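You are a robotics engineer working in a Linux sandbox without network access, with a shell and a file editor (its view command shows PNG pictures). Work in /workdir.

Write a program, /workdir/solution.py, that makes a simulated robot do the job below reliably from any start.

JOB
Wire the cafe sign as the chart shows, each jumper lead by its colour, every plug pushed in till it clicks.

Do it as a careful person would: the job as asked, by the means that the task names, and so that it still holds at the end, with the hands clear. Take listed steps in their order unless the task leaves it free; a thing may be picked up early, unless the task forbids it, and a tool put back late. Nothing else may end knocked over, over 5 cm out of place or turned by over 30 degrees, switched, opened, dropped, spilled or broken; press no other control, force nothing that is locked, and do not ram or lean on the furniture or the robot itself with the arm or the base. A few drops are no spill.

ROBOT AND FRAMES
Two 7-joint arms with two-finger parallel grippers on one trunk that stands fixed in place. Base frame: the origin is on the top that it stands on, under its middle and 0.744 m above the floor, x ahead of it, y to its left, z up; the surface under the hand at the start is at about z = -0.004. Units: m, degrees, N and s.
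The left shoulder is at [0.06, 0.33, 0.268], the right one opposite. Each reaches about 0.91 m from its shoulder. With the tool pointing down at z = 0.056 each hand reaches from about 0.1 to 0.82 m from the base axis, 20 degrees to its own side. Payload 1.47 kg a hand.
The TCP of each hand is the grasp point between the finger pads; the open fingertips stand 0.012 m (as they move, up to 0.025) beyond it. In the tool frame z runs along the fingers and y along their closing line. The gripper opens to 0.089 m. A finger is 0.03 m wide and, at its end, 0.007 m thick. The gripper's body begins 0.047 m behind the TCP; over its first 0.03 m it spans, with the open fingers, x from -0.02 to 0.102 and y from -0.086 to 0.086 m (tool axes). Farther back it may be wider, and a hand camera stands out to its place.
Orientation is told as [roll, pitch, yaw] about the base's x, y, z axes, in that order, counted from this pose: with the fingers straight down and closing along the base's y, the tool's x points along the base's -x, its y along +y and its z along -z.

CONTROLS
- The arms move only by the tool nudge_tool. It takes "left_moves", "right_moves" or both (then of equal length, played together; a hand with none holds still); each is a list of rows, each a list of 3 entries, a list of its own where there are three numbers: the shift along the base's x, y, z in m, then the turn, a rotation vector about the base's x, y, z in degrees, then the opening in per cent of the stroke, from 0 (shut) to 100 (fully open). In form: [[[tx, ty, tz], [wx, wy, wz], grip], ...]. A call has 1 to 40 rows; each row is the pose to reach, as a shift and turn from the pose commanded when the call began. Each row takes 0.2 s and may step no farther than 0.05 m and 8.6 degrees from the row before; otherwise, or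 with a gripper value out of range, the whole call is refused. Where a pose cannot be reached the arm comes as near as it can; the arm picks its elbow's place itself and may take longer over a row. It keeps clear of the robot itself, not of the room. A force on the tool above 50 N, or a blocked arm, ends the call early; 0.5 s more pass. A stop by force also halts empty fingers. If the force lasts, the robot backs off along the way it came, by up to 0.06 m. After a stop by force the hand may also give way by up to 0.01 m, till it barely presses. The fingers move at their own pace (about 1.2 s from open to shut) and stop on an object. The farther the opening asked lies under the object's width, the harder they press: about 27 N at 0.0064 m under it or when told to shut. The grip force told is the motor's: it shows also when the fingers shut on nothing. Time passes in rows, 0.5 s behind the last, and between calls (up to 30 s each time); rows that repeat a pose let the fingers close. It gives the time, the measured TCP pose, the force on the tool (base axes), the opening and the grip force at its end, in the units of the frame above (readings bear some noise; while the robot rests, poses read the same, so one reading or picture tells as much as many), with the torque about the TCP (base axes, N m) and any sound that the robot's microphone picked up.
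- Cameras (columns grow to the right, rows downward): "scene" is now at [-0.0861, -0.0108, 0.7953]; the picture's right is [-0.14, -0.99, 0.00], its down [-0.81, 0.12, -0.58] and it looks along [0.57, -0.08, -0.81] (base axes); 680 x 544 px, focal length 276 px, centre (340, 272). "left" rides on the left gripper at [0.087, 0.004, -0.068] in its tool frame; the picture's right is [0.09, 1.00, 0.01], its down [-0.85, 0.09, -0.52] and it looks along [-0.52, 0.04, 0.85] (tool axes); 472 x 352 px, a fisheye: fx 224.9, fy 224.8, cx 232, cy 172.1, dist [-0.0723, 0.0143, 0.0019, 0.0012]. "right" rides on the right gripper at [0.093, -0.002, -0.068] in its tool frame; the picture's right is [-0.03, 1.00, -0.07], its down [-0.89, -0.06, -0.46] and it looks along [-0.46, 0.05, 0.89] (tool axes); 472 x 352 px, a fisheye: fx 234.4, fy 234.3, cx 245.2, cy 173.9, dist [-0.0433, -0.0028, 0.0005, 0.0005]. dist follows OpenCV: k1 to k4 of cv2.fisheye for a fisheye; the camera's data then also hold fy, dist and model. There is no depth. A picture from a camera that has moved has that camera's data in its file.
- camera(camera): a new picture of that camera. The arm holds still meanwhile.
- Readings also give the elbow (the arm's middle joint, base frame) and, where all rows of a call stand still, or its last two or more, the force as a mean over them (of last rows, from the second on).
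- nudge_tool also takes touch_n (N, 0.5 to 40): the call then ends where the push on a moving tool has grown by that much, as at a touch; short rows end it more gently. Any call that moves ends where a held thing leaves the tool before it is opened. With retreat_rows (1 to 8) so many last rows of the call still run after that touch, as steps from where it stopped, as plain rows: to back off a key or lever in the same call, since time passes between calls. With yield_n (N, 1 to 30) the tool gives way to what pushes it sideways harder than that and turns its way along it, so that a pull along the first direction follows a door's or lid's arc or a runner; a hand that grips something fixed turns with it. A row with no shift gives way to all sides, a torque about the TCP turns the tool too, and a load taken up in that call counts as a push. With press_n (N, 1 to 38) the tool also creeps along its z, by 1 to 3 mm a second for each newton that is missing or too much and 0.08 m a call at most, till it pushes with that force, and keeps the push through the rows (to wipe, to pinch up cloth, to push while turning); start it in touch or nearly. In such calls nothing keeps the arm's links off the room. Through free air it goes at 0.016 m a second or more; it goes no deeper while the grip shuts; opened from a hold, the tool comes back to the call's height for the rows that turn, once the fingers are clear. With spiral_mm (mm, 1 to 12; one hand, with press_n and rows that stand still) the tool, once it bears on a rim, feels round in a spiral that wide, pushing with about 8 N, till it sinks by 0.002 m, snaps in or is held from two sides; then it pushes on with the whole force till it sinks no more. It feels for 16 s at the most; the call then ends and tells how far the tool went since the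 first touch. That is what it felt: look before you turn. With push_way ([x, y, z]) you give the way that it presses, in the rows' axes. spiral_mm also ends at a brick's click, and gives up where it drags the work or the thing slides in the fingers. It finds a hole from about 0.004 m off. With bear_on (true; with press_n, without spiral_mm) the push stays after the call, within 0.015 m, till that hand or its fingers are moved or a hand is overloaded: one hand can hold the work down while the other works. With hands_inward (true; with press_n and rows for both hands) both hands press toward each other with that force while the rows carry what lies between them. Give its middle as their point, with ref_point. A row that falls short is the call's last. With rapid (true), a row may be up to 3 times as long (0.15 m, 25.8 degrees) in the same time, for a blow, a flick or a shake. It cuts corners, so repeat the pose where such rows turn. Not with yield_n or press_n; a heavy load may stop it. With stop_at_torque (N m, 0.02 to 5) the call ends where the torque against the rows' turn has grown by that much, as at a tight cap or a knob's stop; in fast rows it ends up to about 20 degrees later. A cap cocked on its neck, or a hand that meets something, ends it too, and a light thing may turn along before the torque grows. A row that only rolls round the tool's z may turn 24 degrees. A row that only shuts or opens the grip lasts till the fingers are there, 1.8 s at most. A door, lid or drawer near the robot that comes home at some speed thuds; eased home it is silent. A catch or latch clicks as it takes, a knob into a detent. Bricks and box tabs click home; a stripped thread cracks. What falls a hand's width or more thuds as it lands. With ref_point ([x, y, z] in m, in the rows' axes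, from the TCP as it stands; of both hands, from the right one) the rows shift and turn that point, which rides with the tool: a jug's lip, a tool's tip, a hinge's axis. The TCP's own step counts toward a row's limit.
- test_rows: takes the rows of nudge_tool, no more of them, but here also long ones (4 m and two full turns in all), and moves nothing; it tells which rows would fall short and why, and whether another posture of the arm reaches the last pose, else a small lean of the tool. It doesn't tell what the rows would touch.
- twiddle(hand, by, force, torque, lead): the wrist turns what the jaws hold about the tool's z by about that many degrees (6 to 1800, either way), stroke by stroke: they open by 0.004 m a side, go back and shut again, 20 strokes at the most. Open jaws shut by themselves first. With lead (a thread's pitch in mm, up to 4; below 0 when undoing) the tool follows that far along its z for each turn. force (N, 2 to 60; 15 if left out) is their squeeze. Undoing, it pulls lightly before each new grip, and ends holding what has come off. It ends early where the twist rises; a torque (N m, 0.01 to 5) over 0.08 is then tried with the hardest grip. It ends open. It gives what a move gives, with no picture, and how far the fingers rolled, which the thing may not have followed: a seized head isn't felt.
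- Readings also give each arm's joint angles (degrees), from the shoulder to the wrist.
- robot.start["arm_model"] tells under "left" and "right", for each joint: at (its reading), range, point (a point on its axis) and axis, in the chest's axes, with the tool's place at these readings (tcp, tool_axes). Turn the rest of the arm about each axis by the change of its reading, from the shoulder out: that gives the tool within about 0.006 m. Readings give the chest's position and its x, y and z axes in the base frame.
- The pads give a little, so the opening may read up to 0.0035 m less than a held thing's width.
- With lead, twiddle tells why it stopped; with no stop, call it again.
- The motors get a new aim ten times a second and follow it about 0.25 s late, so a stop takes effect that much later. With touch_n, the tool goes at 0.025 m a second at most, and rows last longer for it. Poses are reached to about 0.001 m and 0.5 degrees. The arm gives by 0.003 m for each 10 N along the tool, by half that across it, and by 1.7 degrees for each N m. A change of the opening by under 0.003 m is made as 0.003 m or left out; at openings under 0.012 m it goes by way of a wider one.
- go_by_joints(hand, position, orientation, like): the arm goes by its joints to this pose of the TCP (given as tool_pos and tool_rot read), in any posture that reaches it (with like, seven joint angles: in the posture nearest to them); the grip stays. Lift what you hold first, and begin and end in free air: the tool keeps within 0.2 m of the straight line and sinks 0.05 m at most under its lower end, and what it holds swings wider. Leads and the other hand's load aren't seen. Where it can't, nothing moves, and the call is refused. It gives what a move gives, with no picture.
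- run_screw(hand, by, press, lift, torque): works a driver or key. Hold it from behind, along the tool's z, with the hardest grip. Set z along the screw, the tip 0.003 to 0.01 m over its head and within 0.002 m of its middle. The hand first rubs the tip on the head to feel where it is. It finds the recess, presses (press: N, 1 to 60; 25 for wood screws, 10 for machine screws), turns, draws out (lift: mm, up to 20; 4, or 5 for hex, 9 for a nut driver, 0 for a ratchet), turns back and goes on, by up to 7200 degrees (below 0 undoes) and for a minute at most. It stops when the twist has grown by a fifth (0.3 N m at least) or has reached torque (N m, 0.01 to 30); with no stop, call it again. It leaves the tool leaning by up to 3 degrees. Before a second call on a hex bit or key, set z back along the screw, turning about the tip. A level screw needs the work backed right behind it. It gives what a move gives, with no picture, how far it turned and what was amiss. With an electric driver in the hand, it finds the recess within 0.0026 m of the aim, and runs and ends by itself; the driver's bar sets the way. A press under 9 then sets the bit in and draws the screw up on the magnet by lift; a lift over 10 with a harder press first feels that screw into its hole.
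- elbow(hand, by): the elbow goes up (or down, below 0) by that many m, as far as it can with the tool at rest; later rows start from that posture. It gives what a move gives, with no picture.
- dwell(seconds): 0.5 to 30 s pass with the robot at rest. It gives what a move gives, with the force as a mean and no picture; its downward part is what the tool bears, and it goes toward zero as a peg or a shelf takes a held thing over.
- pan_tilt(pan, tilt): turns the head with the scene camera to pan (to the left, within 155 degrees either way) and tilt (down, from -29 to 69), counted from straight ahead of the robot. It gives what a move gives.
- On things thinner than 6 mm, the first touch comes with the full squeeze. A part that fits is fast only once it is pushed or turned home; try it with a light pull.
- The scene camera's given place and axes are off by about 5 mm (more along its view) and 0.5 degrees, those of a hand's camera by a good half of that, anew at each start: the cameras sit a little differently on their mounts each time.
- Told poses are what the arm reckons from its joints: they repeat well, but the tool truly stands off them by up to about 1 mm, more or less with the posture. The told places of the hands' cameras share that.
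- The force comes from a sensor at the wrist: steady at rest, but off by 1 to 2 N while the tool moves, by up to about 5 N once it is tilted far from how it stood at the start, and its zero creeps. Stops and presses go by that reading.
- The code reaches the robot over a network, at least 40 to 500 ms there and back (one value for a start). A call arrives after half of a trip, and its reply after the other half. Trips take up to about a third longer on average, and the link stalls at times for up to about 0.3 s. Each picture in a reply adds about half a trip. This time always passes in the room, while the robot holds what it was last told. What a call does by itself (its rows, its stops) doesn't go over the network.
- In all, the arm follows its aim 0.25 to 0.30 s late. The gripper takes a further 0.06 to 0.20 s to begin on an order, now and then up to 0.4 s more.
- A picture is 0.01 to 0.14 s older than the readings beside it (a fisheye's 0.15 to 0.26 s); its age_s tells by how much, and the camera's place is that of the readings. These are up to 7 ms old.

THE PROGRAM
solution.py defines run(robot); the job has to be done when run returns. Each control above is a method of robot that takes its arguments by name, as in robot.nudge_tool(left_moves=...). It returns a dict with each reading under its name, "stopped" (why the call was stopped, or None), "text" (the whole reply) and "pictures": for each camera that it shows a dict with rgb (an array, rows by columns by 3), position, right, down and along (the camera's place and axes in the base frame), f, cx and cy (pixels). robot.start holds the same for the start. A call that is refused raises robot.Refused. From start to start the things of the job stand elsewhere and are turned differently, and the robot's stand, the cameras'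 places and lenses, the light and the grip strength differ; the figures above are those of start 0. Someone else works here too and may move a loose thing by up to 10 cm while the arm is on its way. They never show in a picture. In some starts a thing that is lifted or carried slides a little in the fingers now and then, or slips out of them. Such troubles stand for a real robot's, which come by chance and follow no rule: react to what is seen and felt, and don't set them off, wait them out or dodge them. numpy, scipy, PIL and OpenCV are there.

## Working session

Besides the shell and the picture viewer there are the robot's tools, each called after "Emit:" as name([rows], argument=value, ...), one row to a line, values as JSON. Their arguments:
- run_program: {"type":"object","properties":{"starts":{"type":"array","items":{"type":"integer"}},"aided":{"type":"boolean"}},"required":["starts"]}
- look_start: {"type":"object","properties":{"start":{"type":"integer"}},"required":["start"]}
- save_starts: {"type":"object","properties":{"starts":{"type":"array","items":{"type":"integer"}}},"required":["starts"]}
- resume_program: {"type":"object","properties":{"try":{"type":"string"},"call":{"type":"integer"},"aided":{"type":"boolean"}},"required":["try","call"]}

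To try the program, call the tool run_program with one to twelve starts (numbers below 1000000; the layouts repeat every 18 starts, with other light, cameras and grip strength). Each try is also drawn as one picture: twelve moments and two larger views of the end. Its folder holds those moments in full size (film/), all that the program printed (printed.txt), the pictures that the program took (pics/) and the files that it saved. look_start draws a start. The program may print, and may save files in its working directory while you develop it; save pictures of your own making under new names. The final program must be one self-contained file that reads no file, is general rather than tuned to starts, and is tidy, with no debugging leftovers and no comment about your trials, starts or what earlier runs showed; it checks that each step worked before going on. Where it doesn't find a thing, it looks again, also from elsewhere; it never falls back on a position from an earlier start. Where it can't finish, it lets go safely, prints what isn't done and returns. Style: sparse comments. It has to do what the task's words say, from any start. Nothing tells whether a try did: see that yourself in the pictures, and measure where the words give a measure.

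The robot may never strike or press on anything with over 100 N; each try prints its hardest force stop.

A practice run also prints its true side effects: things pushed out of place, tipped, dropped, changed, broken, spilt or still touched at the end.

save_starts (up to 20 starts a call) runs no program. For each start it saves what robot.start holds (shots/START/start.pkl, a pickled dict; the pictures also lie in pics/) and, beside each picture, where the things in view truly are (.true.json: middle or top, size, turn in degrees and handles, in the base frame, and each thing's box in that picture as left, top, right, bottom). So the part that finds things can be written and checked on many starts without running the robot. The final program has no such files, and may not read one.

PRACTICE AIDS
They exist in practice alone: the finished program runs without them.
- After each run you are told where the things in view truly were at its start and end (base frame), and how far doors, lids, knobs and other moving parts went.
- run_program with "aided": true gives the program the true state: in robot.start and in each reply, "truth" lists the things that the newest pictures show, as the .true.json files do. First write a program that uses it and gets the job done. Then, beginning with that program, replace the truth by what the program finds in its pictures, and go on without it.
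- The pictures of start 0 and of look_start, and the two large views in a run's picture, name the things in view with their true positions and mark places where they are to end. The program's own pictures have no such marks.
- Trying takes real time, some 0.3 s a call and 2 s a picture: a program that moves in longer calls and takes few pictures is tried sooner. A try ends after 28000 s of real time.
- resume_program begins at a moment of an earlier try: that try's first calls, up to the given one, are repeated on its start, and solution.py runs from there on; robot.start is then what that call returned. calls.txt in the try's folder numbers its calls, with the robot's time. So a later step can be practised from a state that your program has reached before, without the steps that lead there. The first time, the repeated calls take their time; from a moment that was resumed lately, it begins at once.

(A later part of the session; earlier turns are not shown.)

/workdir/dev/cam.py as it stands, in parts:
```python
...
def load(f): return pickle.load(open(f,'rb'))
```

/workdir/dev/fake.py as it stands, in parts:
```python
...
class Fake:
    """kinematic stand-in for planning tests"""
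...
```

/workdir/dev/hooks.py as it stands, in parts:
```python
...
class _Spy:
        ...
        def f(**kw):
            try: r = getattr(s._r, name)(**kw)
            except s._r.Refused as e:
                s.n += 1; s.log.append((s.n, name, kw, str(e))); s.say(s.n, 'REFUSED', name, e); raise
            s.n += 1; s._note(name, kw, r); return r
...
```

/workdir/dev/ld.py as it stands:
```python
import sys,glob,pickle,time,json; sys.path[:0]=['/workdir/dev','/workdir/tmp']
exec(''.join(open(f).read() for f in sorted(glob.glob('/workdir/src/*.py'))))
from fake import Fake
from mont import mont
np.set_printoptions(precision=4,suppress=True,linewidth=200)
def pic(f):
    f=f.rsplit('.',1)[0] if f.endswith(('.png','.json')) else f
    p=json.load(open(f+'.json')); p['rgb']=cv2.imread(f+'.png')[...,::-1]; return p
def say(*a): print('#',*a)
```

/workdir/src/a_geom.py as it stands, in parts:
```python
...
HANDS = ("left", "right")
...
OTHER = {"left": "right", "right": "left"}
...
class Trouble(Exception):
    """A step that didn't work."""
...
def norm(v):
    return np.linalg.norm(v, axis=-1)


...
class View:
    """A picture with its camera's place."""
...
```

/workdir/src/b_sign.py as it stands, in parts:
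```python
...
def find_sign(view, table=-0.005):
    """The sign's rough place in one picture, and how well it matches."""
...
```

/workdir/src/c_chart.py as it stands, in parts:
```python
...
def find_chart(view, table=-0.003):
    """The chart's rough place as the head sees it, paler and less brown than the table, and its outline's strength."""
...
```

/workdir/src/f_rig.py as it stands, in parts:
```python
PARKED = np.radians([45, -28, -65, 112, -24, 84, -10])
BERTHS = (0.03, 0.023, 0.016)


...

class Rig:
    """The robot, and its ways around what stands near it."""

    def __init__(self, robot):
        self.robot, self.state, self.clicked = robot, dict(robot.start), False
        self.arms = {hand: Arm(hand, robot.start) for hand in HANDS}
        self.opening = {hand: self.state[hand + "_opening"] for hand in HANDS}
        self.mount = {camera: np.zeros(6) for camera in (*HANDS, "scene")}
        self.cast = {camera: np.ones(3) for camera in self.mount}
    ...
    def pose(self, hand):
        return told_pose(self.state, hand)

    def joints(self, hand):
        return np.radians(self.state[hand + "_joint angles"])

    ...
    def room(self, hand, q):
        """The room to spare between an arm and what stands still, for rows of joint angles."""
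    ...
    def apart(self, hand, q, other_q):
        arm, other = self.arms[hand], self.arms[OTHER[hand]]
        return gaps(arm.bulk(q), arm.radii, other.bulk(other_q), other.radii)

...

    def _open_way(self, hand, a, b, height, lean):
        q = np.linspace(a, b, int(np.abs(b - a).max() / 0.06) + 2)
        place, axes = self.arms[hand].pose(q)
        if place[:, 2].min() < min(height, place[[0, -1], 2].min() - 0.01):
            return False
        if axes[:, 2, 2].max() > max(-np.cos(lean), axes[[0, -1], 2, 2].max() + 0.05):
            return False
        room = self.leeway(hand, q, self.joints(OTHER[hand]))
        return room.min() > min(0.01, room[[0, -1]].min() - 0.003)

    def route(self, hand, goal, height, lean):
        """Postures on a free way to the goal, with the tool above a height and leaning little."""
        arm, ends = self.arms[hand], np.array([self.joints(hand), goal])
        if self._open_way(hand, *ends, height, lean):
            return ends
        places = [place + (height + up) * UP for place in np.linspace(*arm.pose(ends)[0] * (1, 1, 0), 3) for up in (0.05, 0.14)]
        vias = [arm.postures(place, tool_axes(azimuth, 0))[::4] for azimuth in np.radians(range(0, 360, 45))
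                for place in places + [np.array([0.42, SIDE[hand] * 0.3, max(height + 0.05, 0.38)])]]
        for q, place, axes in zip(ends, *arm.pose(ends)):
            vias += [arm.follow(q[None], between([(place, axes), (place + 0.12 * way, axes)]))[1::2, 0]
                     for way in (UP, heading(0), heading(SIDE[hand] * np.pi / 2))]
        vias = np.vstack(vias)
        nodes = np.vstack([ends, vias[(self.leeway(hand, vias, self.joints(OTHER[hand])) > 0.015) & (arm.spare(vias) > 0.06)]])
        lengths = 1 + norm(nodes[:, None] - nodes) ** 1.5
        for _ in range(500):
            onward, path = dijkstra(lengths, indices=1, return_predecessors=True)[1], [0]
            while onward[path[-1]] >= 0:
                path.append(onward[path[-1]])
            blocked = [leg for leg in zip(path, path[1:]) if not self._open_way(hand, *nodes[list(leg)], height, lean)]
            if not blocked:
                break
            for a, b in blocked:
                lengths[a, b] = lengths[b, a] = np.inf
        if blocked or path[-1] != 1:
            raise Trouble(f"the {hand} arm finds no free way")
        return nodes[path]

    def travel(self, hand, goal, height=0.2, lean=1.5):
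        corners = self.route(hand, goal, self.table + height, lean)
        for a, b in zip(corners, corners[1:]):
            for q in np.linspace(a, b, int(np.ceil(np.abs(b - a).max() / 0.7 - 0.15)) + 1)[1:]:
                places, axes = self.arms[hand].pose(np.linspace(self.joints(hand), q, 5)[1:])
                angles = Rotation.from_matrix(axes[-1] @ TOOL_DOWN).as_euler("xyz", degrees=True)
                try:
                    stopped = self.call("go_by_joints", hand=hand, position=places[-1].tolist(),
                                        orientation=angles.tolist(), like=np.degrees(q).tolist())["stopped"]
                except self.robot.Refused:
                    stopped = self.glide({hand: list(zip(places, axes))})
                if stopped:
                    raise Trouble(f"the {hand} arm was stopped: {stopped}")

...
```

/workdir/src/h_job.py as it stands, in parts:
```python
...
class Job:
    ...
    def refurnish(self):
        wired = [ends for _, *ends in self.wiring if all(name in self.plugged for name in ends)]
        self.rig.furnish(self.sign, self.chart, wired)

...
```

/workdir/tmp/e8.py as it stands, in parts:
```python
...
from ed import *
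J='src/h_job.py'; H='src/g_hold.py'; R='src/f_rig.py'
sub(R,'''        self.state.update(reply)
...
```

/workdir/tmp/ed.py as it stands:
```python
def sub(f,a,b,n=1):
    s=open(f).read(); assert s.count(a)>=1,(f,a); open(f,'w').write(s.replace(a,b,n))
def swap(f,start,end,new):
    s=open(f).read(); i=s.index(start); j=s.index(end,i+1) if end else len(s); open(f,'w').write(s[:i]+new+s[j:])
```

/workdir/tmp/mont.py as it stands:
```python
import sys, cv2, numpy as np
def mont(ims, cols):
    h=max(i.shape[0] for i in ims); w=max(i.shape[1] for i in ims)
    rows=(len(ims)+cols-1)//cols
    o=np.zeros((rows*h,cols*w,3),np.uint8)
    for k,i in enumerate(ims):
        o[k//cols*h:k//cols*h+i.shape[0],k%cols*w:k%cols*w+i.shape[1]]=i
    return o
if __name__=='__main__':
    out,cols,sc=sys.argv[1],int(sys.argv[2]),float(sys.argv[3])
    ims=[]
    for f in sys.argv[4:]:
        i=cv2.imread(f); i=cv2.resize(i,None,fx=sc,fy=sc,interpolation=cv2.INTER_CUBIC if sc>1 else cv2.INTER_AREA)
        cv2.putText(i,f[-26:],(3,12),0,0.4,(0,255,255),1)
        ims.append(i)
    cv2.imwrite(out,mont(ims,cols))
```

Emit:
run_program(starts=[5406,5400,18015,18006,18010,18002,18004,18005,18009,18016,18011,18007])

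```text
start 5406: the program ran to its end; ended at 1224 s after 597 calls; force stops 0; side effects: none; picture: runs/029_start5406/film.png
truly, at the start (base frame, m): red jumper lead middle [0.471, -0.278, 0.003]; red jumper plug middle [0.589, -0.236, 0.007], turned 111.0 degrees; red jumper plug middle [0.359, -0.269, 0.007], turned 57.0 degrees; yellow jumper lead middle [0.432, 0.533, 0.003]; yellow jumper plug middle [0.523, 0.484, 0.007], turned 22.0 degrees; yellow jumper plug middle [0.308, 0.526, 0.007], turned 95.0 degrees; green jumper lead middle [0.515, -0.298, 0.003]; green jumper plug middle [0.632, -0.297, 0.007], turned 75.0 degrees; green jumper plug middle [0.413, -0.365, 0.007], turned 151.0 degrees; blue jumper lead middle [0.385, 0.431, 0.004]; blue jumper plug middle [0.508, 0.431, 0.007], turned 115.0 degrees; blue jumper plug middle [0.296, 0.504, 0.007], turned 58.0 degrees; white jumper lead middle [0.516, -0.216, 0.003]; white jumper plug middle [0.636, -0.169, 0.007], turned 127.0 degrees; white jumper plug middle [0.392, -0.237, 0.007], turned 75.0 degrees; black parts tray middle [0.502, -0.272, 0.004], turned 96.0 degrees
truly, at the end (base frame, m): red jumper lead middle [0.495, 0.024, 0.119]; red jumper plug middle [0.491, -0.023, 0.057], turned -18.0 degrees; red jumper plug middle [0.514, 0.061, 0.057], turned 23.0 degrees; yellow jumper lead middle [0.467, 0.039, 0.118]; yellow jumper plug middle [0.513, 0.106, 0.058], turned 129.0 degrees; yellow jumper plug middle [0.413, -0.015, 0.058], turned 133.0 degrees; green jumper lead middle [0.463, 0.114, 0.121]; green jumper plug middle [0.512, 0.146, 0.057], turned 59.0 degrees; green jumper plug middle [0.41, 0.074, 0.058], turned 150.0 degrees; blue jumper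 lead middle [0.462, 0.162, 0.11]; blue jumper plug middle [0.511, 0.185, 0.057], turned 91.0 degrees; blue jumper plug middle [0.408, 0.163, 0.057], turned 150.0 degrees; white jumper lead middle [0.455, 0.244, 0.12]; white jumper plug middle [0.51, 0.225, 0.057], turned 135.0 degrees; white jumper plug middle [0.405, 0.251, 0.057], turned 75.0 degrees; beige parts tray middle [0.405, 0.481, 0.004], turned 81.0 degrees

start 5400: the program ran to its end; ended at 1144 s after 636 calls; force stops 0; side effects: none; picture: runs/029_start5400/film.png
truly, at the start (base frame, m): red jumper lead middle [0.431, -0.412, 0.003]; red jumper plug middle [0.553, -0.383, 0.007], turned 114.0 degrees; red jumper plug middle [0.343, -0.374, 0.007], turned 13.0 degrees; yellow jumper lead middle [0.513, 0.329, 0.003]; yellow jumper plug middle [0.635, 0.301, 0.007], turned 74.0 degrees; yellow jumper plug middle [0.4, 0.375, 0.007], turned 62.0 degrees; green jumper lead middle [0.442, -0.482, 0.003]; green jumper plug middle [0.561, -0.504, 0.007], turned 71.0 degrees; green jumper plug middle [0.32, -0.467, 0.007], turned 74.0 degrees; blue jumper lead middle [0.481, 0.236, 0.003]; blue jumper plug middle [0.602, 0.267, 0.007], turned 104.0 degrees; blue jumper plug middle [0.36, 0.229, 0.007], turned 83.0 degrees; white jumper lead middle [0.42, -0.32, 0.003]; white jumper plug middle [0.547, -0.337, 0.007], turned 74.0 degrees; white jumper plug middle [0.299, -0.311, 0.007], turned 105.0 degrees; wiring chart middle [0.17, 0.002, 0.129], turned 91.0 degrees
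truly, at the end (base frame, m): red jumper lead middle [0.591, -0.153, 0.11]; red jumper plug middle [0.555, -0.184, 0.055], turned 27.0 degrees; red jumper plug middle [0.578, -0.104, 0.055], turned 14.0 degrees; yellow jumper lead middle [0.528, -0.118, 0.105]; yellow jumper plug middle [0.478, -0.175, 0.055], turned 0.0 degrees; yellow jumper plug middle [0.578, -0.06, 0.054], turned -49.0 degrees; green jumper lead middle [0.529, -0.045, 0.12]; green jumper plug middle [0.577, -0.021, 0.055], turned 74.0 degrees; green jumper plug middle [0.478, -0.089, 0.055], turned 165.0 degrees; blue jumper lead middle [0.527, -0.005, 0.112]; blue jumper plug middle [0.577, 0.017, 0.055], turned 113.0 degrees; blue jumper plug middle [0.476, -0.003, 0.055], turned 150.0 degrees; white jumper lead middle [0.507, 0.055, 0.109]; white jumper plug middle [0.476, 0.082, 0.055], turned -121.0 degrees; white jumper plug middle [0.577, 0.055, 0.054], turned -30.0 degrees; black parts tray middle [0.434, -0.399, 0.003], turned 87.0 degrees

start 18015: the program ran to its end; ended at 1035 s after 597 calls; force stops 0; side effects: none; picture: runs/029_start18015/film.png
truly, at the start (base frame, m): red jumper lead middle [0.435, -0.444, -0.002]; red jumper plug middle [0.559, -0.456, 0.002], turned 90.0 degrees; red jumper plug middle [0.346, -0.38, 0.002], turned 28.0 degrees; yellow jumper lead middle [0.433, 0.357, -0.002]; yellow jumper plug middle [0.555, 0.336, 0.002], turned 71.0 degrees; yellow jumper plug middle [0.311, 0.324, 0.002], turned 126.0 degrees; green jumper lead middle [0.439, -0.482, -0.002]; green jumper plug middle [0.566, -0.496, 0.002], turned 86.0 degrees; green jumper plug middle [0.339, -0.429, 0.002], turned 28.0 degrees; blue jumper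 lead middle [0.47, 0.274, -0.002]; blue jumper plug middle [0.592, 0.261, 0.002], turned 65.0 degrees; blue jumper plug middle [0.343, 0.269, 0.002], turned 81.0 degrees; white jumper lead middle [0.46, -0.346, -0.002]; white jumper plug middle [0.58, -0.378, 0.002], turned 73.0 degrees; white jumper plug middle [0.354, -0.292, 0.002], turned 52.0 degrees; cafe sign board middle [0.502, -0.031, 0.014], turned 86.0 degrees
truly, at the end (base frame, m): red jumper lead middle [0.551, -0.128, 0.116]; red jumper plug middle [0.54, -0.17, 0.048], turned 14.0 degrees; red jumper plug middle [0.568, -0.093, 0.049], turned -1.0 degrees; yellow jumper lead middle [0.525, -0.115, 0.102]; yellow jumper plug middle [0.571, -0.05, 0.048], turned 114.0 degrees; yellow jumper plug middle [0.466, -0.155, 0.048], turned 153.0 degrees; green jumper lead middle [0.532, -0.037, 0.114]; green jumper plug middle [0.472, -0.072, 0.049], turned -16.0 degrees; green jumper plug middle [0.574, -0.012, 0.049], turned -105.0 degrees; blue jumper lead middle [0.542, 0.033, 0.092]; blue jumper plug middle [0.577, 0.024, 0.049], turned 59.0 degrees; blue jumper plug middle [0.477, 0.013, 0.048], turned 150.0 degrees; white jumper lead middle [0.541, 0.079, 0.117]; white jumper plug middle [0.483, 0.097, 0.049], turned -31.0 degrees; white jumper plug middle [0.579, 0.063, 0.049], turned -120.0 degrees; black parts tray middle [0.454, -0.404, -0.002], turned 80.0 degrees

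start 18006: the program ran to its end; ended at 1388 s after 716 calls; force stops 0; side effects: none; picture: runs/029_start18006/film.png
truly, at the start (base frame, m): red jumper lead middle [0.471, -0.278, 0.003]; red jumper plug middle [0.589, -0.236, 0.007], turned 111.0 degrees; red jumper plug middle [0.359, -0.269, 0.007], turned 57.0 degrees; yellow jumper lead middle [0.432, 0.533, 0.003]; yellow jumper plug middle [0.523, 0.484, 0.007], turned 22.0 degrees; yellow jumper plug middle [0.308, 0.526, 0.007], turned 95.0 degrees; green jumper lead middle [0.515, -0.298, 0.003]; green jumper plug middle [0.632, -0.297, 0.007], turned 75.0 degrees; green jumper plug middle [0.413, -0.365, 0.007], turned 151.0 degrees; blue jumper lead middle [0.385, 0.431, 0.004]; blue jumper plug middle [0.508, 0.431, 0.007], turned 115.0 degrees; blue jumper plug middle [0.296, 0.504, 0.007], turned 58.0 degrees; white jumper lead middle [0.516, -0.216, 0.003]; white jumper plug middle [0.636, -0.169, 0.007], turned 127.0 degrees; white jumper plug middle [0.392, -0.237, 0.007], turned 75.0 degrees; black parts tray middle [0.502, -0.272, 0.004], turned 96.0 degrees
truly, at the end (base frame, m): red jumper lead middle [0.501, 0.021, 0.125]; red jumper plug middle [0.492, -0.024, 0.058], turned -24.0 degrees; red jumper plug middle [0.514, 0.059, 0.058], turned 14.0 degrees; yellow jumper lead middle [0.47, 0.036, 0.113]; yellow jumper plug middle [0.513, 0.105, 0.057], turned 122.0 degrees; yellow jumper plug middle [0.413, -0.016, 0.057], turned 134.0 degrees; green jumper lead middle [0.464, 0.117, 0.121]; green jumper plug middle [0.41, 0.073, 0.057], turned -30.0 degrees; green jumper plug middle [0.512, 0.145, 0.058], turned -106.0 degrees; blue jumper lead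 middle [0.459, 0.156, 0.106]; blue jumper plug middle [0.511, 0.184, 0.058], turned 83.0 degrees; blue jumper plug middle [0.408, 0.162, 0.057], turned 150.0 degrees; white jumper lead middle [0.451, 0.235, 0.121]; white jumper plug middle [0.511, 0.224, 0.057], turned 135.0 degrees; white jumper plug middle [0.406, 0.25, 0.058], turned 75.0 degrees; beige parts tray middle [0.405, 0.481, 0.004], turned 81.0 degrees
white: no way to the plug
white: no way to the plug
white: no way to the plug

start 18010: the program ran to its end; ended at 25 s after 7 calls; force stops 0; side effects: none; picture: runs/029_start18010/film.png
truly, at the start (base frame, m): red jumper lead middle [0.447, -0.387, -0.002]; red jumper plug middle [0.568, -0.371, 0.002], turned 93.0 degrees; red jumper plug middle [0.354, -0.358, 0.002], turned 27.0 degrees; yellow jumper lead middle [0.451, 0.363, -0.002]; yellow jumper plug middle [0.562, 0.425, 0.002], turned 123.0 degrees; yellow jumper plug middle [0.341, 0.318, 0.002], turned 122.0 degrees; green jumper lead middle [0.431, -0.443, -0.002]; green jumper plug middle [0.554, -0.417, 0.002], turned 123.0 degrees; green jumper plug middle [0.32, -0.408, 0.002], turned 72.0 degrees; blue jumper lead middle [0.453, 0.274, -0.002]; blue jumper plug middle [0.563, 0.336, 0.002], turned 140.0 degrees; blue jumper plug middle [0.332, 0.275, 0.002], turned 81.0 degrees; white jumper lead middle [0.425, -0.3, -0.002]; white jumper plug middle [0.55, -0.293, 0.002], turned 98.0 degrees; white jumper plug middle [0.309, -0.277, 0.002], turned 87.0 degrees; cafe sign board middle [0.493, -0.028, 0.015], turned 89.0 degrees
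truly, at the end (base frame, m): red jumper lead middle [0.447, -0.387, -0.002]; red jumper plug middle [0.568, -0.371, 0.002], turned 93.0 degrees; red jumper plug middle [0.354, -0.358, 0.002], turned 27.0 degrees; yellow jumper lead middle [0.451, 0.363, -0.002]; yellow jumper plug middle [0.562, 0.425, 0.002], turned 123.0 degrees; yellow jumper plug middle [0.341, 0.318, 0.002], turned 122.0 degrees; green jumper lead middle [0.431, -0.443, -0.002]; green jumper plug middle [0.554, -0.417, 0.002], turned 123.0 degrees; green jumper plug middle [0.32, -0.408, 0.002], turned 72.0 degrees; blue jumper lead middle [0.453, 0.274, -0.002]; blue jumper plug middle [0.563, 0.336, 0.002], turned 140.0 degrees; blue jumper plug middle [0.332, 0.275, 0.002], turned 81.0 degrees; white jumper lead middle [0.425, -0.3, -0.002]; white jumper plug middle [0.55, -0.293, 0.002], turned 98.0 degrees; white jumper plug middle [0.309, -0.277, 0.002], turned 87.0 degrees; cafe sign board middle [0.493, -0.028, 0.015], turned 89.0 degrees
survey: the left arm finds no free way
survey: the left arm finds no free way
survey: the left arm finds no free way
Not done: no lead is plugged in.
survey: the left arm finds no free way

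start 18002: the program ran to its end; ended at 988 s after 599 calls; force stops 0; side effects: none; picture: runs/029_start18002/film.png
truly, at the start (base frame, m): red jumper lead middle [0.459, -0.294, 0.005]; red jumper plug middle [0.55, -0.365, 0.007], turned 39.0 degrees; red jumper plug middle [0.333, -0.286, 0.008], turned 109.0 degrees; yellow jumper lead middle [0.459, 0.406, 0.004]; yellow jumper plug middle [0.581, 0.377, 0.007], turned 101.0 degrees; yellow jumper plug middle [0.344, 0.463, 0.007], turned 69.0 degrees; green jumper lead middle [0.431, -0.374, 0.004]; green jumper plug middle [0.552, -0.405, 0.007], turned 79.0 degrees; green jumper plug middle [0.305, -0.354, 0.007], turned 83.0 degrees; blue jumper lead middle [0.447, 0.307, 0.004]; blue jumper plug middle [0.57, 0.33, 0.007], turned 117.0 degrees; blue jumper plug middle [0.319, 0.284, 0.007], turned 106.0 degrees; white jumper lead middle [0.44, -0.278, 0.005]; white jumper plug middle [0.566, -0.262, 0.008], turned 119.0 degrees; white jumper plug middle [0.328, -0.232, 0.008], turned 42.0 degrees; wiring chart middle [0.19, 0.038, 0.13], turned 89.0 degrees
truly, at the end (base frame, m): red jumper lead middle [0.521, -0.068, 0.117]; red jumper plug middle [0.509, -0.096, 0.057], turned -61.0 degrees; red jumper plug middle [0.533, -0.015, 0.057], turned 16.0 degrees; yellow jumper lead middle [0.484, -0.034, 0.109]; yellow jumper plug middle [0.533, 0.031, 0.057], turned 107.0 degrees; yellow jumper plug middle [0.431, -0.086, 0.058], turned 120.0 degrees; green jumper lead middle [0.484, 0.035, 0.12]; green jumper plug middle [0.431, 0.001, 0.057], turned -30.0 degrees; green jumper plug middle [0.533, 0.07, 0.056], turned -120.0 degrees; blue jumper lead middle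 [0.475, 0.081, 0.114]; blue jumper plug middle [0.533, 0.108, 0.056], turned 150.0 degrees; blue jumper plug middle [0.431, 0.088, 0.057], turned 102.0 degrees; white jumper lead middle [0.492, 0.156, 0.126]; white jumper plug middle [0.431, 0.176, 0.057], turned -30.0 degrees; white jumper plug middle [0.532, 0.147, 0.057], turned -119.0 degrees; beige parts tray middle [0.462, 0.374, 0.004], turned 90.0 degrees

start 18004: the program ran to its end; ended at 1042 s after 639 calls; force stops 0; side effects: none; picture: runs/029_start18004/film.png
truly, at the start (base frame, m): red jumper lead middle [0.385, -0.349, 0.001]; red jumper plug middle [0.5, -0.381, 0.004], turned 62.0 degrees; red jumper plug middle [0.258, -0.374, 0.004], turned 116.0 degrees; yellow jumper lead middle [0.467, 0.395, 0.001]; yellow jumper plug middle [0.586, 0.368, 0.004], turned 89.0 degrees; yellow jumper plug middle [0.347, 0.43, 0.004], turned 76.0 degrees; green jumper lead middle [0.38, -0.403, 0.001]; green jumper plug middle [0.499, -0.426, 0.004], turned 67.0 degrees; green jumper plug middle [0.254, -0.403, 0.004], turned 88.0 degrees; blue jumper lead middle [0.457, 0.272, 0.001]; blue jumper plug middle [0.575, 0.232, 0.004], turned 71.0 degrees; blue jumper plug middle [0.359, 0.336, 0.004], turned 42.0 degrees; white jumper lead middle [0.402, -0.297, 0.001]; white jumper plug middle [0.496, -0.356, 0.004], turned 39.0 degrees; white jumper plug middle [0.279, -0.32, 0.004], turned 115.0 degrees; cafe sign board middle [0.472, -0.018, 0.018], turned 80.0 degrees
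truly, at the end (base frame, m): red jumper lead middle [0.511, -0.129, 0.123]; red jumper plug middle [0.497, -0.167, 0.055], turned 14.0 degrees; red jumper plug middle [0.534, -0.09, 0.055], turned 14.0 degrees; yellow jumper lead middle [0.486, -0.11, 0.104]; yellow jumper plug middle [0.542, -0.045, 0.054], turned 130.0 degrees; yellow jumper plug middle [0.421, -0.143, 0.054], turned 115.0 degrees; green jumper lead middle [0.497, -0.025, 0.121]; green jumper plug middle [0.436, -0.056, 0.055], turned -30.0 degrees; green jumper plug middle [0.549, -0.006, 0.054], turned -121.0 degrees; blue jumper lead middle [0.511, 0.034, 0.109]; blue jumper plug middle [0.451, 0.031, 0.054], turned -44.0 degrees; blue jumper plug middle [0.556, 0.033, 0.055], turned -149.0 degrees; white jumper lead middle [0.517, 0.085, 0.121]; white jumper plug middle [0.465, 0.118, 0.055], turned -30.0 degrees; white jumper plug middle [0.563, 0.071, 0.055], turned -120.0 degrees; black parts tray middle [0.392, -0.35, 0.001], turned 83.0 degrees
blue: the plug sits badly in the fingers

start 18005: the program ran to its end; ended at 1143 s after 728 calls; force stops 0; side effects: none; picture: runs/029_start18005/film.png
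truly, at the start (base frame, m): red jumper lead middle [0.379, -0.396, 0.006]; red jumper plug middle [0.507, -0.405, 0.009], turned 82.0 degrees; red jumper plug middle [0.259, -0.416, 0.009], turned 135.0 degrees; yellow jumper lead middle [0.463, 0.362, 0.005]; yellow jumper plug middle [0.578, 0.33, 0.009], turned 68.0 degrees; yellow jumper plug middle [0.358, 0.303, 0.009], turned 153.0 degrees; green jumper lead middle [0.391, -0.496, 0.005]; green jumper plug middle [0.507, -0.458, 0.009], turned 104.0 degrees; green jumper plug middle [0.283, -0.524, 0.009], turned 130.0 degrees; blue jumper lead middle [0.467, 0.243, 0.005]; blue jumper plug middle [0.589, 0.262, 0.009], turned 93.0 degrees; blue jumper plug middle [0.352, 0.251, 0.009], turned 59.0 degrees; white jumper lead middle [0.389, -0.367, 0.005]; white jumper plug middle [0.511, -0.378, 0.009], turned 74.0 degrees; white jumper plug middle [0.264, -0.383, 0.009], turned 99.0 degrees; cafe sign board middle [0.458, -0.058, 0.023], turned 89.0 degrees
truly, at the end (base frame, m): red jumper lead middle [0.505, -0.161, 0.115]; red jumper plug middle [0.505, -0.204, 0.06], turned -61.0 degrees; red jumper plug middle [0.532, -0.121, 0.059], turned -2.0 degrees; yellow jumper lead middle [0.482, -0.142, 0.116]; yellow jumper plug middle [0.533, -0.075, 0.061], turned 117.0 degrees; yellow jumper plug middle [0.425, -0.192, 0.061], turned 120.0 degrees; green jumper lead middle [0.475, -0.079, 0.102]; green jumper plug middle [0.428, -0.102, 0.06], turned 151.0 degrees; green jumper plug middle [0.534, -0.035, 0.059], turned -15.0 degrees; blue jumper lead middle [0.484, -0.009, 0.121]; blue jumper plug middle [0.535, 0.005, 0.06], turned 97.0 degrees; blue jumper plug middle [0.429, -0.012, 0.06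], turned 135.0 degrees; white jumper lead middle [0.493, 0.064, 0.128]; white jumper plug middle [0.431, 0.078, 0.06], turned -45.0 degrees; white jumper plug middle [0.536, 0.045, 0.059], turned -135.0 degrees; black parts tray middle [0.401, -0.422, 0.006], turned 99.0 degrees
green: the plug sits badly in the fingers

start 18009: the program ran to its end; ended at 1125 s after 644 calls; force stops 0; side effects: none; picture: runs/029_start18009/film.png
truly, at the start (base frame, m): red jumper lead middle [0.476, -0.279, 0.004]; red jumper plug middle [0.59, -0.242, 0.007], turned 82.0 degrees; red jumper plug middle [0.362, -0.33, 0.007], turned 106.0 degrees; yellow jumper lead middle [0.352, 0.499, 0.004]; yellow jumper plug middle [0.476, 0.497, 0.007], turned 102.0 degrees; yellow jumper plug middle [0.225, 0.475, 0.007], turned 113.0 degrees; green jumper lead middle [0.476, -0.314, 0.005]; green jumper plug middle [0.594, -0.359, 0.007], turned 81.0 degrees; green jumper plug middle [0.35, -0.297, 0.007], turned 101.0 degrees; blue jumper lead middle [0.362, 0.395, 0.004]; blue jumper plug middle [0.485, 0.411, 0.007], turned 108.0 degrees; blue jumper plug middle [0.245, 0.416, 0.007], turned 68.0 degrees; white jumper lead middle [0.453, -0.202, 0.004]; white jumper plug middle [0.577, -0.166, 0.008], turned 96.0 degrees; white jumper plug middle [0.336, -0.19, 0.007], turned 83.0 degrees; cafe sign board middle [0.443, 0.102, 0.02], turned 98.0 degrees
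truly, at the end (base frame, m): red jumper lead middle [0.513, 0.0, 0.117]; red jumper plug middle [0.511, -0.03, 0.056], turned -60.0 degrees; red jumper plug middle [0.523, 0.054, 0.057], turned 59.0 degrees; yellow jumper lead middle [0.465, 0.04, 0.11]; yellow jumper plug middle [0.517, 0.098, 0.057], turned 149.0 degrees; yellow jumper plug middle [0.433, -0.031, 0.056], turned 149.0 degrees; green jumper lead middle [0.465, 0.111, 0.118]; green jumper plug middle [0.511, 0.136, 0.056], turned 60.0 degrees; green jumper plug middle [0.421, 0.055, 0.057], turned 150.0 degrees; blue jumper lead middle [0.463, 0.164, 0.113]; blue jumper plug middle [0.506, 0.175, 0.057], turned 75.0 degrees; blue jumper plug middle [0.408, 0.141, 0.056], turned 150.0 degrees; white jumper lead middle [0.434, 0.212, 0.118]; white jumper plug middle [0.395, 0.227, 0.056], turned -92.0 degrees; white jumper plug middle [0.5, 0.213, 0.057], turned -30.0 degrees; beige parts tray middle [0.362, 0.476, 0.004], turned 92.0 degrees
blue: the plug sits badly in the fingers

start 18016: the program ran to its end; ended at 1065 s after 637 calls; force stops 0; side effects: none; picture: runs/029_start18016/film.png
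truly, at the start (base frame, m): red jumper lead middle [0.351, -0.465, 0.001]; red jumper plug middle [0.462, -0.505, 0.005], turned 51.0 degrees; red jumper plug middle [0.226, -0.45, 0.005], turned 81.0 degrees; yellow jumper lead middle [0.476, 0.275, 0.001]; yellow jumper plug middle [0.592, 0.304, 0.005], turned 130.0 degrees; yellow jumper plug middle [0.375, 0.302, 0.005], turned 86.0 degrees; green jumper lead middle [0.336, -0.493, 0.001]; green jumper plug middle [0.44, -0.524, 0.005], turned 57.0 degrees; green jumper plug middle [0.215, -0.496, 0.005], turned 86.0 degrees; blue jumper lead middle [0.5, 0.219, 0.001]; blue jumper plug middle [0.605, 0.184, 0.005], turned 52.0 degrees; blue jumper plug middle [0.379, 0.19, 0.005], turned 111.0 degrees; white jumper lead middle [0.38, -0.389, 0.001]; white jumper plug middle [0.493, -0.426, 0.005], turned 36.0 degrees; white jumper plug middle [0.257, -0.372, 0.005], turned 83.0 degrees; wiring chart middle [0.183, -0.034, 0.127], turned 85.0 degrees
truly, at the end (base frame, m): red jumper lead middle [0.48, -0.226, 0.121]; red jumper plug middle [0.465, -0.268, 0.054], turned 14.0 degrees; red jumper plug middle [0.508, -0.197, 0.053], turned -2.0 degrees; yellow jumper lead middle [0.458, -0.202, 0.093]; yellow jumper plug middle [0.52, -0.154, 0.053], turned 75.0 degrees; yellow jumper plug middle [0.393, -0.238, 0.053], turned 135.0 degrees; green jumper lead middle [0.477, -0.143, 0.11]; green jumper plug middle [0.416, -0.155, 0.053], turned -45.0 degrees; green jumper plug middle [0.531, -0.118, 0.053], turned -120.0 degrees; blue jumper lead middle [0.49, -0.086, 0.114]; blue jumper plug middle [0.541, -0.081, 0.053], turned 105.0 degrees; blue jumper plug middle [0.439, -0.073, 0.054], turned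 135.0 degrees; white jumper lead middle [0.492, -0.02, 0.118]; white jumper plug middle [0.461, 0.011, 0.053], turned -75.0 degrees; white jumper plug middle [0.551, -0.044, 0.054], turned -57.0 degrees; black parts tray middle [0.359, -0.457, 0.001], turned 77.0 degrees
green: the plug sits badly in the fingers

start 18011: the program ran to its end; ended at 1035 s after 622 calls; force stops 0; side effects: none; picture: runs/029_start18011/film.png
truly, at the start (base frame, m): red jumper lead middle [0.49, -0.346, -0.003]; red jumper plug middle [0.609, -0.314, 0.001], turned 87.0 degrees; red jumper plug middle [0.37, -0.377, 0.001], turned 97.0 degrees; yellow jumper lead middle [0.411, 0.432, -0.002]; yellow jumper plug middle [0.521, 0.447, 0.002], turned 49.0 degrees; yellow jumper plug middle [0.302, 0.363, 0.001], turned 124.0 degrees; green jumper lead middle [0.489, -0.423, -0.003]; green jumper plug middle [0.617, -0.405, 0.001], turned 101.0 degrees; green jumper plug middle [0.366, -0.412, 0.001], turned 70.0 degrees; blue jumper lead middle [0.44, 0.351, -0.003]; blue jumper plug middle [0.56, 0.38, 0.001], turned 122.0 degrees; blue jumper plug middle [0.314, 0.315, 0.001], turned 111.0 degrees; white jumper lead middle [0.491, -0.279, -0.002]; white jumper plug middle [0.614, -0.277, 0.001], turned 68.0 degrees; white jumper plug middle [0.369, -0.294, 0.001], turned 111.0 degrees; cafe sign board middle [0.457, -0.012, 0.014], turned 97.0 degrees
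truly, at the end (base frame, m): red jumper lead middle [0.529, -0.118, 0.108]; red jumper plug middle [0.524, -0.149, 0.051], turned -61.0 degrees; red jumper plug middle [0.538, -0.063, 0.052], turned 23.0 degrees; yellow jumper lead middle [0.492, -0.082, 0.11]; yellow jumper plug middle [0.532, -0.017, 0.052], turned 75.0 degrees; yellow jumper plug middle [0.444, -0.148, 0.052], turned -150.0 degrees; green jumper lead middle [0.482, -0.009, 0.117]; green jumper plug middle [0.433, -0.06, 0.052], turned -15.0 degrees; green jumper plug middle [0.528, 0.022, 0.052], turned -106.0 degrees; blue jumper lead middle [0.478, 0.044, 0.106]; blue jumper plug middle [0.421, 0.029, 0.051], turned -15.0 degrees; blue jumper plug middle [0.523, 0.061, 0.052], turned -105.0 degrees; white jumper lead middle [0.464, 0.122, 0.111]; white jumper plug middle [0.411, 0.117, 0.051], turned -67.0 degrees; white jumper plug middle [0.518, 0.101, 0.051], turned -46.0 degrees; beige parts tray middle [0.415, 0.389, -0.002], turned 97.0 degrees

start 18007: the program ran to its end; ended at 1168 s after 646 calls; force stops 0; side effects: none; picture: runs/029_start18007/film.png
truly, at the start (base frame, m): red jumper lead middle [0.434, -0.425, 0.003]; red jumper plug middle [0.558, -0.433, 0.006], turned 83.0 degrees; red jumper plug middle [0.316, -0.4, 0.006], turned 68.0 degrees; yellow jumper lead middle [0.457, 0.382, 0.003]; yellow jumper plug middle [0.533, 0.349, 0.006], turned 28.0 degrees; yellow jumper plug middle [0.351, 0.327, 0.006], turned 126.0 degrees; green jumper lead middle [0.409, -0.476, 0.003]; green jumper plug middle [0.531, -0.487, 0.006], turned 76.0 degrees; green jumper plug middle [0.29, -0.459, 0.006], turned 58.0 degrees; blue jumper lead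 middle [0.419, 0.257, 0.003]; blue jumper plug middle [0.531, 0.314, 0.006], turned 137.0 degrees; blue jumper plug middle [0.316, 0.282, 0.006], turned 31.0 degrees; white jumper lead middle [0.414, -0.36, 0.003]; white jumper plug middle [0.534, -0.318, 0.006], turned 126.0 degrees; white jumper plug middle [0.295, -0.349, 0.006], turned 86.0 degrees; cafe sign board middle [0.449, -0.02, 0.018], turned 82.0 degrees
truly, at the end (base frame, m): red jumper lead middle [0.481, -0.104, 0.111]; red jumper plug middle [0.477, -0.159, 0.052], turned 14.0 degrees; red jumper plug middle [0.51, -0.085, 0.053], turned -17.0 degrees; yellow jumper lead middle [0.456, -0.088, 0.111]; yellow jumper plug middle [0.515, -0.043, 0.054], turned 120.0 degrees; yellow jumper plug middle [0.405, -0.14, 0.053], turned 171.0 degrees; green jumper lead middle [0.475, -0.025, 0.119]; green jumper plug middle [0.416, -0.058, 0.054], turned -31.0 degrees; green jumper plug middle [0.521, -0.006, 0.054], turned -121.0 degrees; blue jumper lead middle [0.465, 0.009, 0.111]; blue jumper plug middle [0.526, 0.031, 0.053], turned 150.0 degrees; blue jumper plug middle [0.426, 0.025, 0.053], turned 79.0 degrees; white jumper lead middle [0.468, 0.076, 0.112]; white jumper plug middle [0.438, 0.108, 0.052], turned -88.0 degrees; white jumper plug middle [0.53, 0.067, 0.053], turned -84.0 degrees; black parts tray middle [0.432, -0.415, 0.003], turned 95.0 degrees
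blue: the plug sits badly in the fingers
```

```bash
cd /workdir; cat runs/029_start18010/trace.txt | cut -c1-200; cat > tmp/z.py <<'E'
exec(open('/workdir/dev/ld.py').read())
n=18010; f=Fake(globals(),n); job=Job(f); rig=job.rig; sc=View(f.start['pictures']['scene']); job.sign,m=find_sign(sc); job.chart,o=find_chart(sc); job.refurnish()
print(job.chart.origin)
for h in HANDS:
    q=rig.joints(h); print(h,np.degrees(q),rig.pose(h)[0],rig.room(h,q),rig.apart(h,q,rig.joints(OTHER[h])))
    Q=np.linspace(q,PARKED,15); print(rig.room(h,Q),'\n',rig.apart(h,Q,rig.joints(OTHER[h])))
E
python3 tmp/z.py; grep -A60 'colour white' runs/029_start18006/trace.txt | grep '^#' | cut -c1-220 | head -30
```

```text
0 t=0.0 start None 
1 t=None camera scene 
# overlook 0.8183 0.6906
# trouble the left arm finds no free way
2 t=7.2 dwell None 
3 t=None camera scene 
# overlook 0.8179 0.6907
# trouble the left arm finds no free way
4 t=14.2 dwell None 
5 t=None camera scene 
# overlook 0.8178 0.6897
# trouble the left arm finds no free way
6 t=21.0 dwell None 
# trouble the left arm finds no free way
7 t=25.2 dwell None 
# cpu 18.6986
[ 0.298 -0.008 -0.003]
left [ -44.7   33.5   95.7  107.8  -34.3   78.3 -120. ] [0.459  0.0581 0.2618] [0.0013] [0.2535]
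[ 0.0013 -0.0017 -0.0028 -0.0019  0.0009  0.0054  0.0114  0.0184  0.0262  0.0346  0.0433  0.0522  0.0611  0.0494  0.0402] 
 [0.2535 0.2794 0.2914 0.3047 0.3274 0.3578 0.3941 0.4339 0.4576 0.4582 0.4598 0.4626 0.4664 0.4712 0.4769]
right [  70.4  -41.1  -51.1  125.   -31.    84.7 -149.4] [ 0.4271 -0.3209  0.2981] [0.036] [0.2535]
[0.036  0.0349 0.0341 0.0334 0.033  0.0328 0.0328 0.033  0.0334 0.0341 0.0349 0.0359 0.0372 0.0386 0.0403] 
 [0.2535 0.2696 0.2893 0.3098 0.3066 0.3078 0.3144 0.3274 0.3467 0.3721 0.4025 0.4152 0.4152 0.4152 0.4152]
# colour white
# lying white 0.27 [([0.3192, 0.4789, 0.0079], 0.54), ([0.4799, 0.4256, 0.008], 0.5), ([0.421, 0.4098, 0.008], 0.45), ([0.4729, 0.4123, 0.0079], 0.42)]
# lying white 0.27 [([0.6384, -0.168, 0.008], 0.83), ([0.6686, -0.1854, 0.008], 0.54), ([0.522, -0.2059, 0.008], 0.5)]
# lying white 0.27 [([0.3165, 0.4824, 0.0079], 0.52), ([0.3175, 0.5029, 0.0079], 0.45), ([0.4807, 0.4278, 0.0079], 0.44), ([0.5358, 0.3592, 0.008], 0.41)]
# lying white 0.27 [([0.6762, -0.2542, 0.0079], 0.52), ([0.6789, -0.278, 0.0079], 0.51), ([0.5653, -0.3868, 0.008], 0.38), ([0.5042, -0.3942, 0.008], 0.38)]
# lying white 0.27 [([0.639, -0.168, 0.0081], 0.82), ([0.6688, -0.1883, 0.0079], 0.52), ([0.6021, -0.19, 0.0079], 0.48), ([0.5089, -0.217, 0.008], 0.45)]
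# lying white 0.27 [([0.6365, -0.1713, 0.008], 0.8), ([0.4626, 0.1213, 0.0209], 0.53), ([0.4996, -0.0856, 0.008], 0.34)]
# trouble no way to the plug
# lying white 0.27 [([0.6365, -0.1713, 0.008], 0.8), ([0.4626, 0.1213, 0.0209], 0.53), ([0.4996, -0.0856, 0.008], 0.34)]
# lying white 0.27 [([0.3192, 0.4789, 0.0079], 0.54), ([0.4799, 0.4256, 0.008], 0.5), ([0.421, 0.4098, 0.008], 0.45), ([0.4729, 0.4123, 0.0079], 0.42)]
# lying white 0.27 [([0.639, -0.168, 0.0081], 0.82), ([0.6688, -0.1883, 0.0079], 0.52), ([0.6021, -0.19, 0.0079], 0.48), ([0.5089, -0.217, 0.008], 0.45)]
# lying white 0.27 [([0.3165, 0.4824, 0.0079], 0.52), ([0.3175, 0.5029, 0.0079], 0.45), ([0.4807, 0.4278, 0.0079], 0.44), ([0.5358, 0.3592, 0.008], 0.41)]
# lying white 0.27 [([0.6762, -0.2542, 0.0079], 0.52), ([0.6789, -0.278, 0.0079], 0.51), ([0.5653, -0.3868, 0.008], 0.38), ([0.5042, -0.3942, 0.008], 0.38)]
# lying white 0.27 [([0.6383, -0.1684, 0.0081], 0.85), ([0.6683, -0.186, 0.008], 0.54), ([0.5221, -0.2057, 0.008], 0.5), ([0.5009, -0.2286, 0.0079], 0.48)]
# lying white 0.27 [([0.6366, -0.1716, 0.008], 0.83), ([0.4633, 0.1225, 0.0209], 0.54), ([0.4663, 0.1391, 0.021], 0.42), ([0.4995, -0.0858, 0.0079], 0.36)]
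# trouble no way to the plug
# lying white 0.27 [([0.6366, -0.1716, 0.008], 0.83), ([0.4633, 0.1225, 0.0209], 0.54), ([0.4663, 0.1391, 0.021], 0.42), ([0.4995, -0.0858, 0.0079], 0.36)]
# lying white 0.27 [([0.3192, 0.4789, 0.0079], 0.54), ([0.4799, 0.4256, 0.008], 0.5), ([0.421, 0.4098, 0.008], 0.45), ([0.4729, 0.4123, 0.0079], 0.42)]
# lying white 0.27 [([0.6383, -0.1684, 0.0081], 0.85), ([0.6683, -0.186, 0.008], 0.54), ([0.5221, -0.2057, 0.008], 0.5), ([0.5009, -0.2286, 0.0079], 0.48)]
# lying white 0.27 [([0.3165, 0.4824, 0.0079], 0.52), ([0.3175, 0.5029, 0.0079], 0.45), ([0.4807, 0.4278, 0.0079], 0.44), ([0.5358, 0.3592, 0.008], 0.41)]
# lying white 0.27 [([0.6762, -0.2542, 0.0079], 0.52), ([0.6789, -0.278, 0.0079], 0.51), ([0.5653, -0.3868, 0.008], 0.38), ([0.5042, -0.3942, 0.008], 0.38)]
```

View /workdir/shots/18010/pics/000_scene.png

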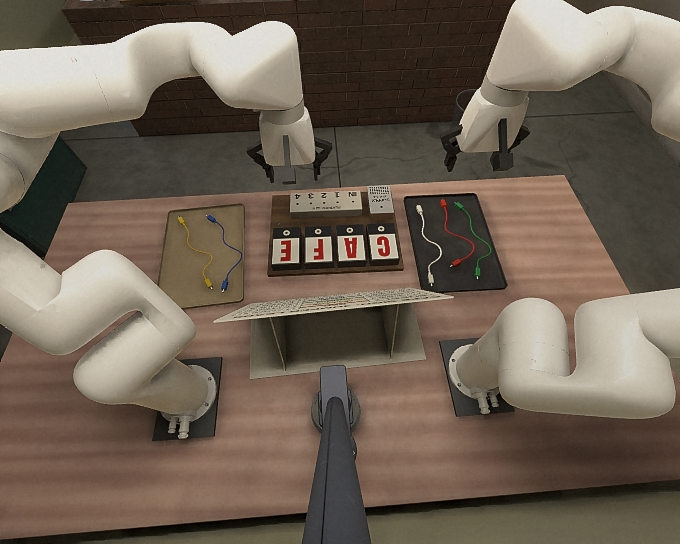

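```bash
cd /workdir && python3 - <<'E'
import sys; sys.path.insert(0,'tmp')
from ed import *
f='src/f_rig.py'
sub(f,'def _open_way(self, hand, a, b, height, lean):','def _open_way(self, hand, a, b, height, lean, least):')
sub(f,'return room.min() > min(0.01, room[[0, -1]].min() - 0.003)','return room.min() > min(least, room[[0, -1]].min() - 0.003)')
sub(f,'''        if self._open_way(hand, *ends, height, lean):''','''        if self._open_way(hand, *ends, height, lean, LEEWAYS[0]):''')
swap(f,'''        lengths = 1 + norm(nodes''','''    def travel(''','''        for least in LEEWAYS:
            path = shortest_path(nodes, lambda a, b: self._open_way(hand, a, b, height, lean, least))
            if path:
                return nodes[path]
        raise Trouble(f"the {hand} arm finds no free way")

''')
sub(f,'BERTHS = (0.03, 0.023, 0.016)\n','''# The room left round tall things, and what a long way keeps beyond that: as a rule, and where that can't be had.
BERTHS, LEEWAYS = (0.03, 0.023, 0.016), (0.01, 0.0, -0.007, -0.014)
''')
sub(f,'''class Rig:''','''def shortest_path(nodes, is_open):
    """The numbers of the nodes on a way from the first to the second by open legs, if there is one."""
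    lengths = 1 + norm(nodes[:, None] - nodes) ** 1.5
    for _ in range(500):
        onward, path = dijkstra(lengths, indices=1, return_predecessors=True)[1], [0]
        while onward[path[-1]] >= 0:
            path.append(onward[path[-1]])
        blocked = [(a, b) for a, b in zip(path, path[1:]) if not is_open(nodes[a], nodes[b])]
        if not blocked:
            return path if path[-1] == 1 else None
        for a, b in blocked:
            lengths[a, b] = lengths[b, a] = np.inf
    return None


class Rig:''')
E
cat > tmp/z.py <<'E'
exec(open('/workdir/dev/ld.py').read())
for l in range(18):
    print(l,*[np.round(pickle.load(open(f'shots/{n}/start.pkl','rb'))[h+'_joint angles'][:4]).astype(int).tolist() for h in HANDS for n in (l,18000+l)])
E
python3 tmp/z.py; grep -n -A70 'colour white' runs/029_start18006/trace.txt | grep camera | head; grep -A400 'colour white' runs/029_start18006/trace.txt | grep -B4 '# pick' | cut -c1-200
```

```text
0 [26, 2, 10, 93] [35, -10, 4, 117] [69, -46, -49, 125] [78, -51, -50, 128]
1 [37, -12, 2, 110] [22, 0, 5, 111] [83, -46, -53, 125] [61, -44, -35, 130]
2 [63, -30, -25, 124] [48, -15, -10, 111] [61, -28, -23, 121] [61, -38, -24, 126]
3 [25, 2, 10, 108] [30, -4, 0, 114] [78, -51, -48, 125] [85, -38, -68, 120]
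4 [48, -14, -9, 115] [31, -3, 0, 116] [64, -31, -37, 125] [105, -46, -80, 106]
5 [38, -7, 4, 115] [27, 6, 11, 90] [60, -44, -36, 133] [60, -49, -33, 128]
6 [49, -39, -17, 128] [81, -38, -55, 116] [105, -39, -88, 111] [-33, 35, 46, 82]
7 [35, -10, 5, 108] [34, -9, 6, 113] [70, -48, -55, 134] [62, -43, -34, 124]
8 [107, -30, -70, 112] [45, -15, -7, 115] [104, -36, -83, 101] [105, -40, -88, 111]
9 [54, -36, -20, 126] [103, -30, -71, 108] [55, -22, -18, 125] [47, -15, -9, 113]
10 [44, -14, -5, 113] [-45, 34, 96, 108] [89, -39, -61, 120] [70, -41, -51, 125]
11 [43, -21, -8, 123] [75, -20, -47, 128] [63, -36, -39, 134] [63, -35, -38, 131]
12 [49, -16, -11, 114] [50, -18, -13, 118] [75, -50, -49, 121] [63, -36, -36, 126]
13 [44, -24, -10, 121] [44, -20, -8, 116] [63, -36, -37, 129] [62, -38, -37, 130]
14 [5, 22, 33, 81] [27, 15, 18, 94] [72, -74, -42, 135] [70, -52, -52, 121]
15 [38, -7, 4, 110] [26, 9, 15, 89] [60, -48, -33, 127] [67, -57, -45, 123]
16 [36, -9, 4, 117] [29, -9, 10, 113] [71, -64, -44, 126] [58, -64, -28, 150]
17 [17, 16, 22, 91] [24, -2, 7, 112] [58, -53, -32, 129] [72, -41, -53, 126]
639-513 t=None camera right 
649-522 t=None camera left 
665-531 t=None camera right 
675-540 t=None camera left 
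691-549 t=None camera right 
569 t=1119.7 go_by_joints right  [0.4201, -0.0603, 0.2393] [-0.1, 15.4, 110.0] F[-0.1, 0.3, -0.9] op 0.0269 g0.0 q[56, 0, -12, 114, -15, 72, 119] dq 12.1
570 t=1121.0 dwell None 
571 t=None camera right 
# lying white 0.27 [([0.3903, -0.2386, 0.008], 0.8), ([0.6383, -0.1701, 0.008], 0.79), ([0.559, -0.1893, 0.008], 0.53), ([0.5866, -0.1907, 0.008], 0.53)]
# pick white right [0.3903, -0.2386, 0.008] 165.356 [4.45, 0.37] [0.0]
```

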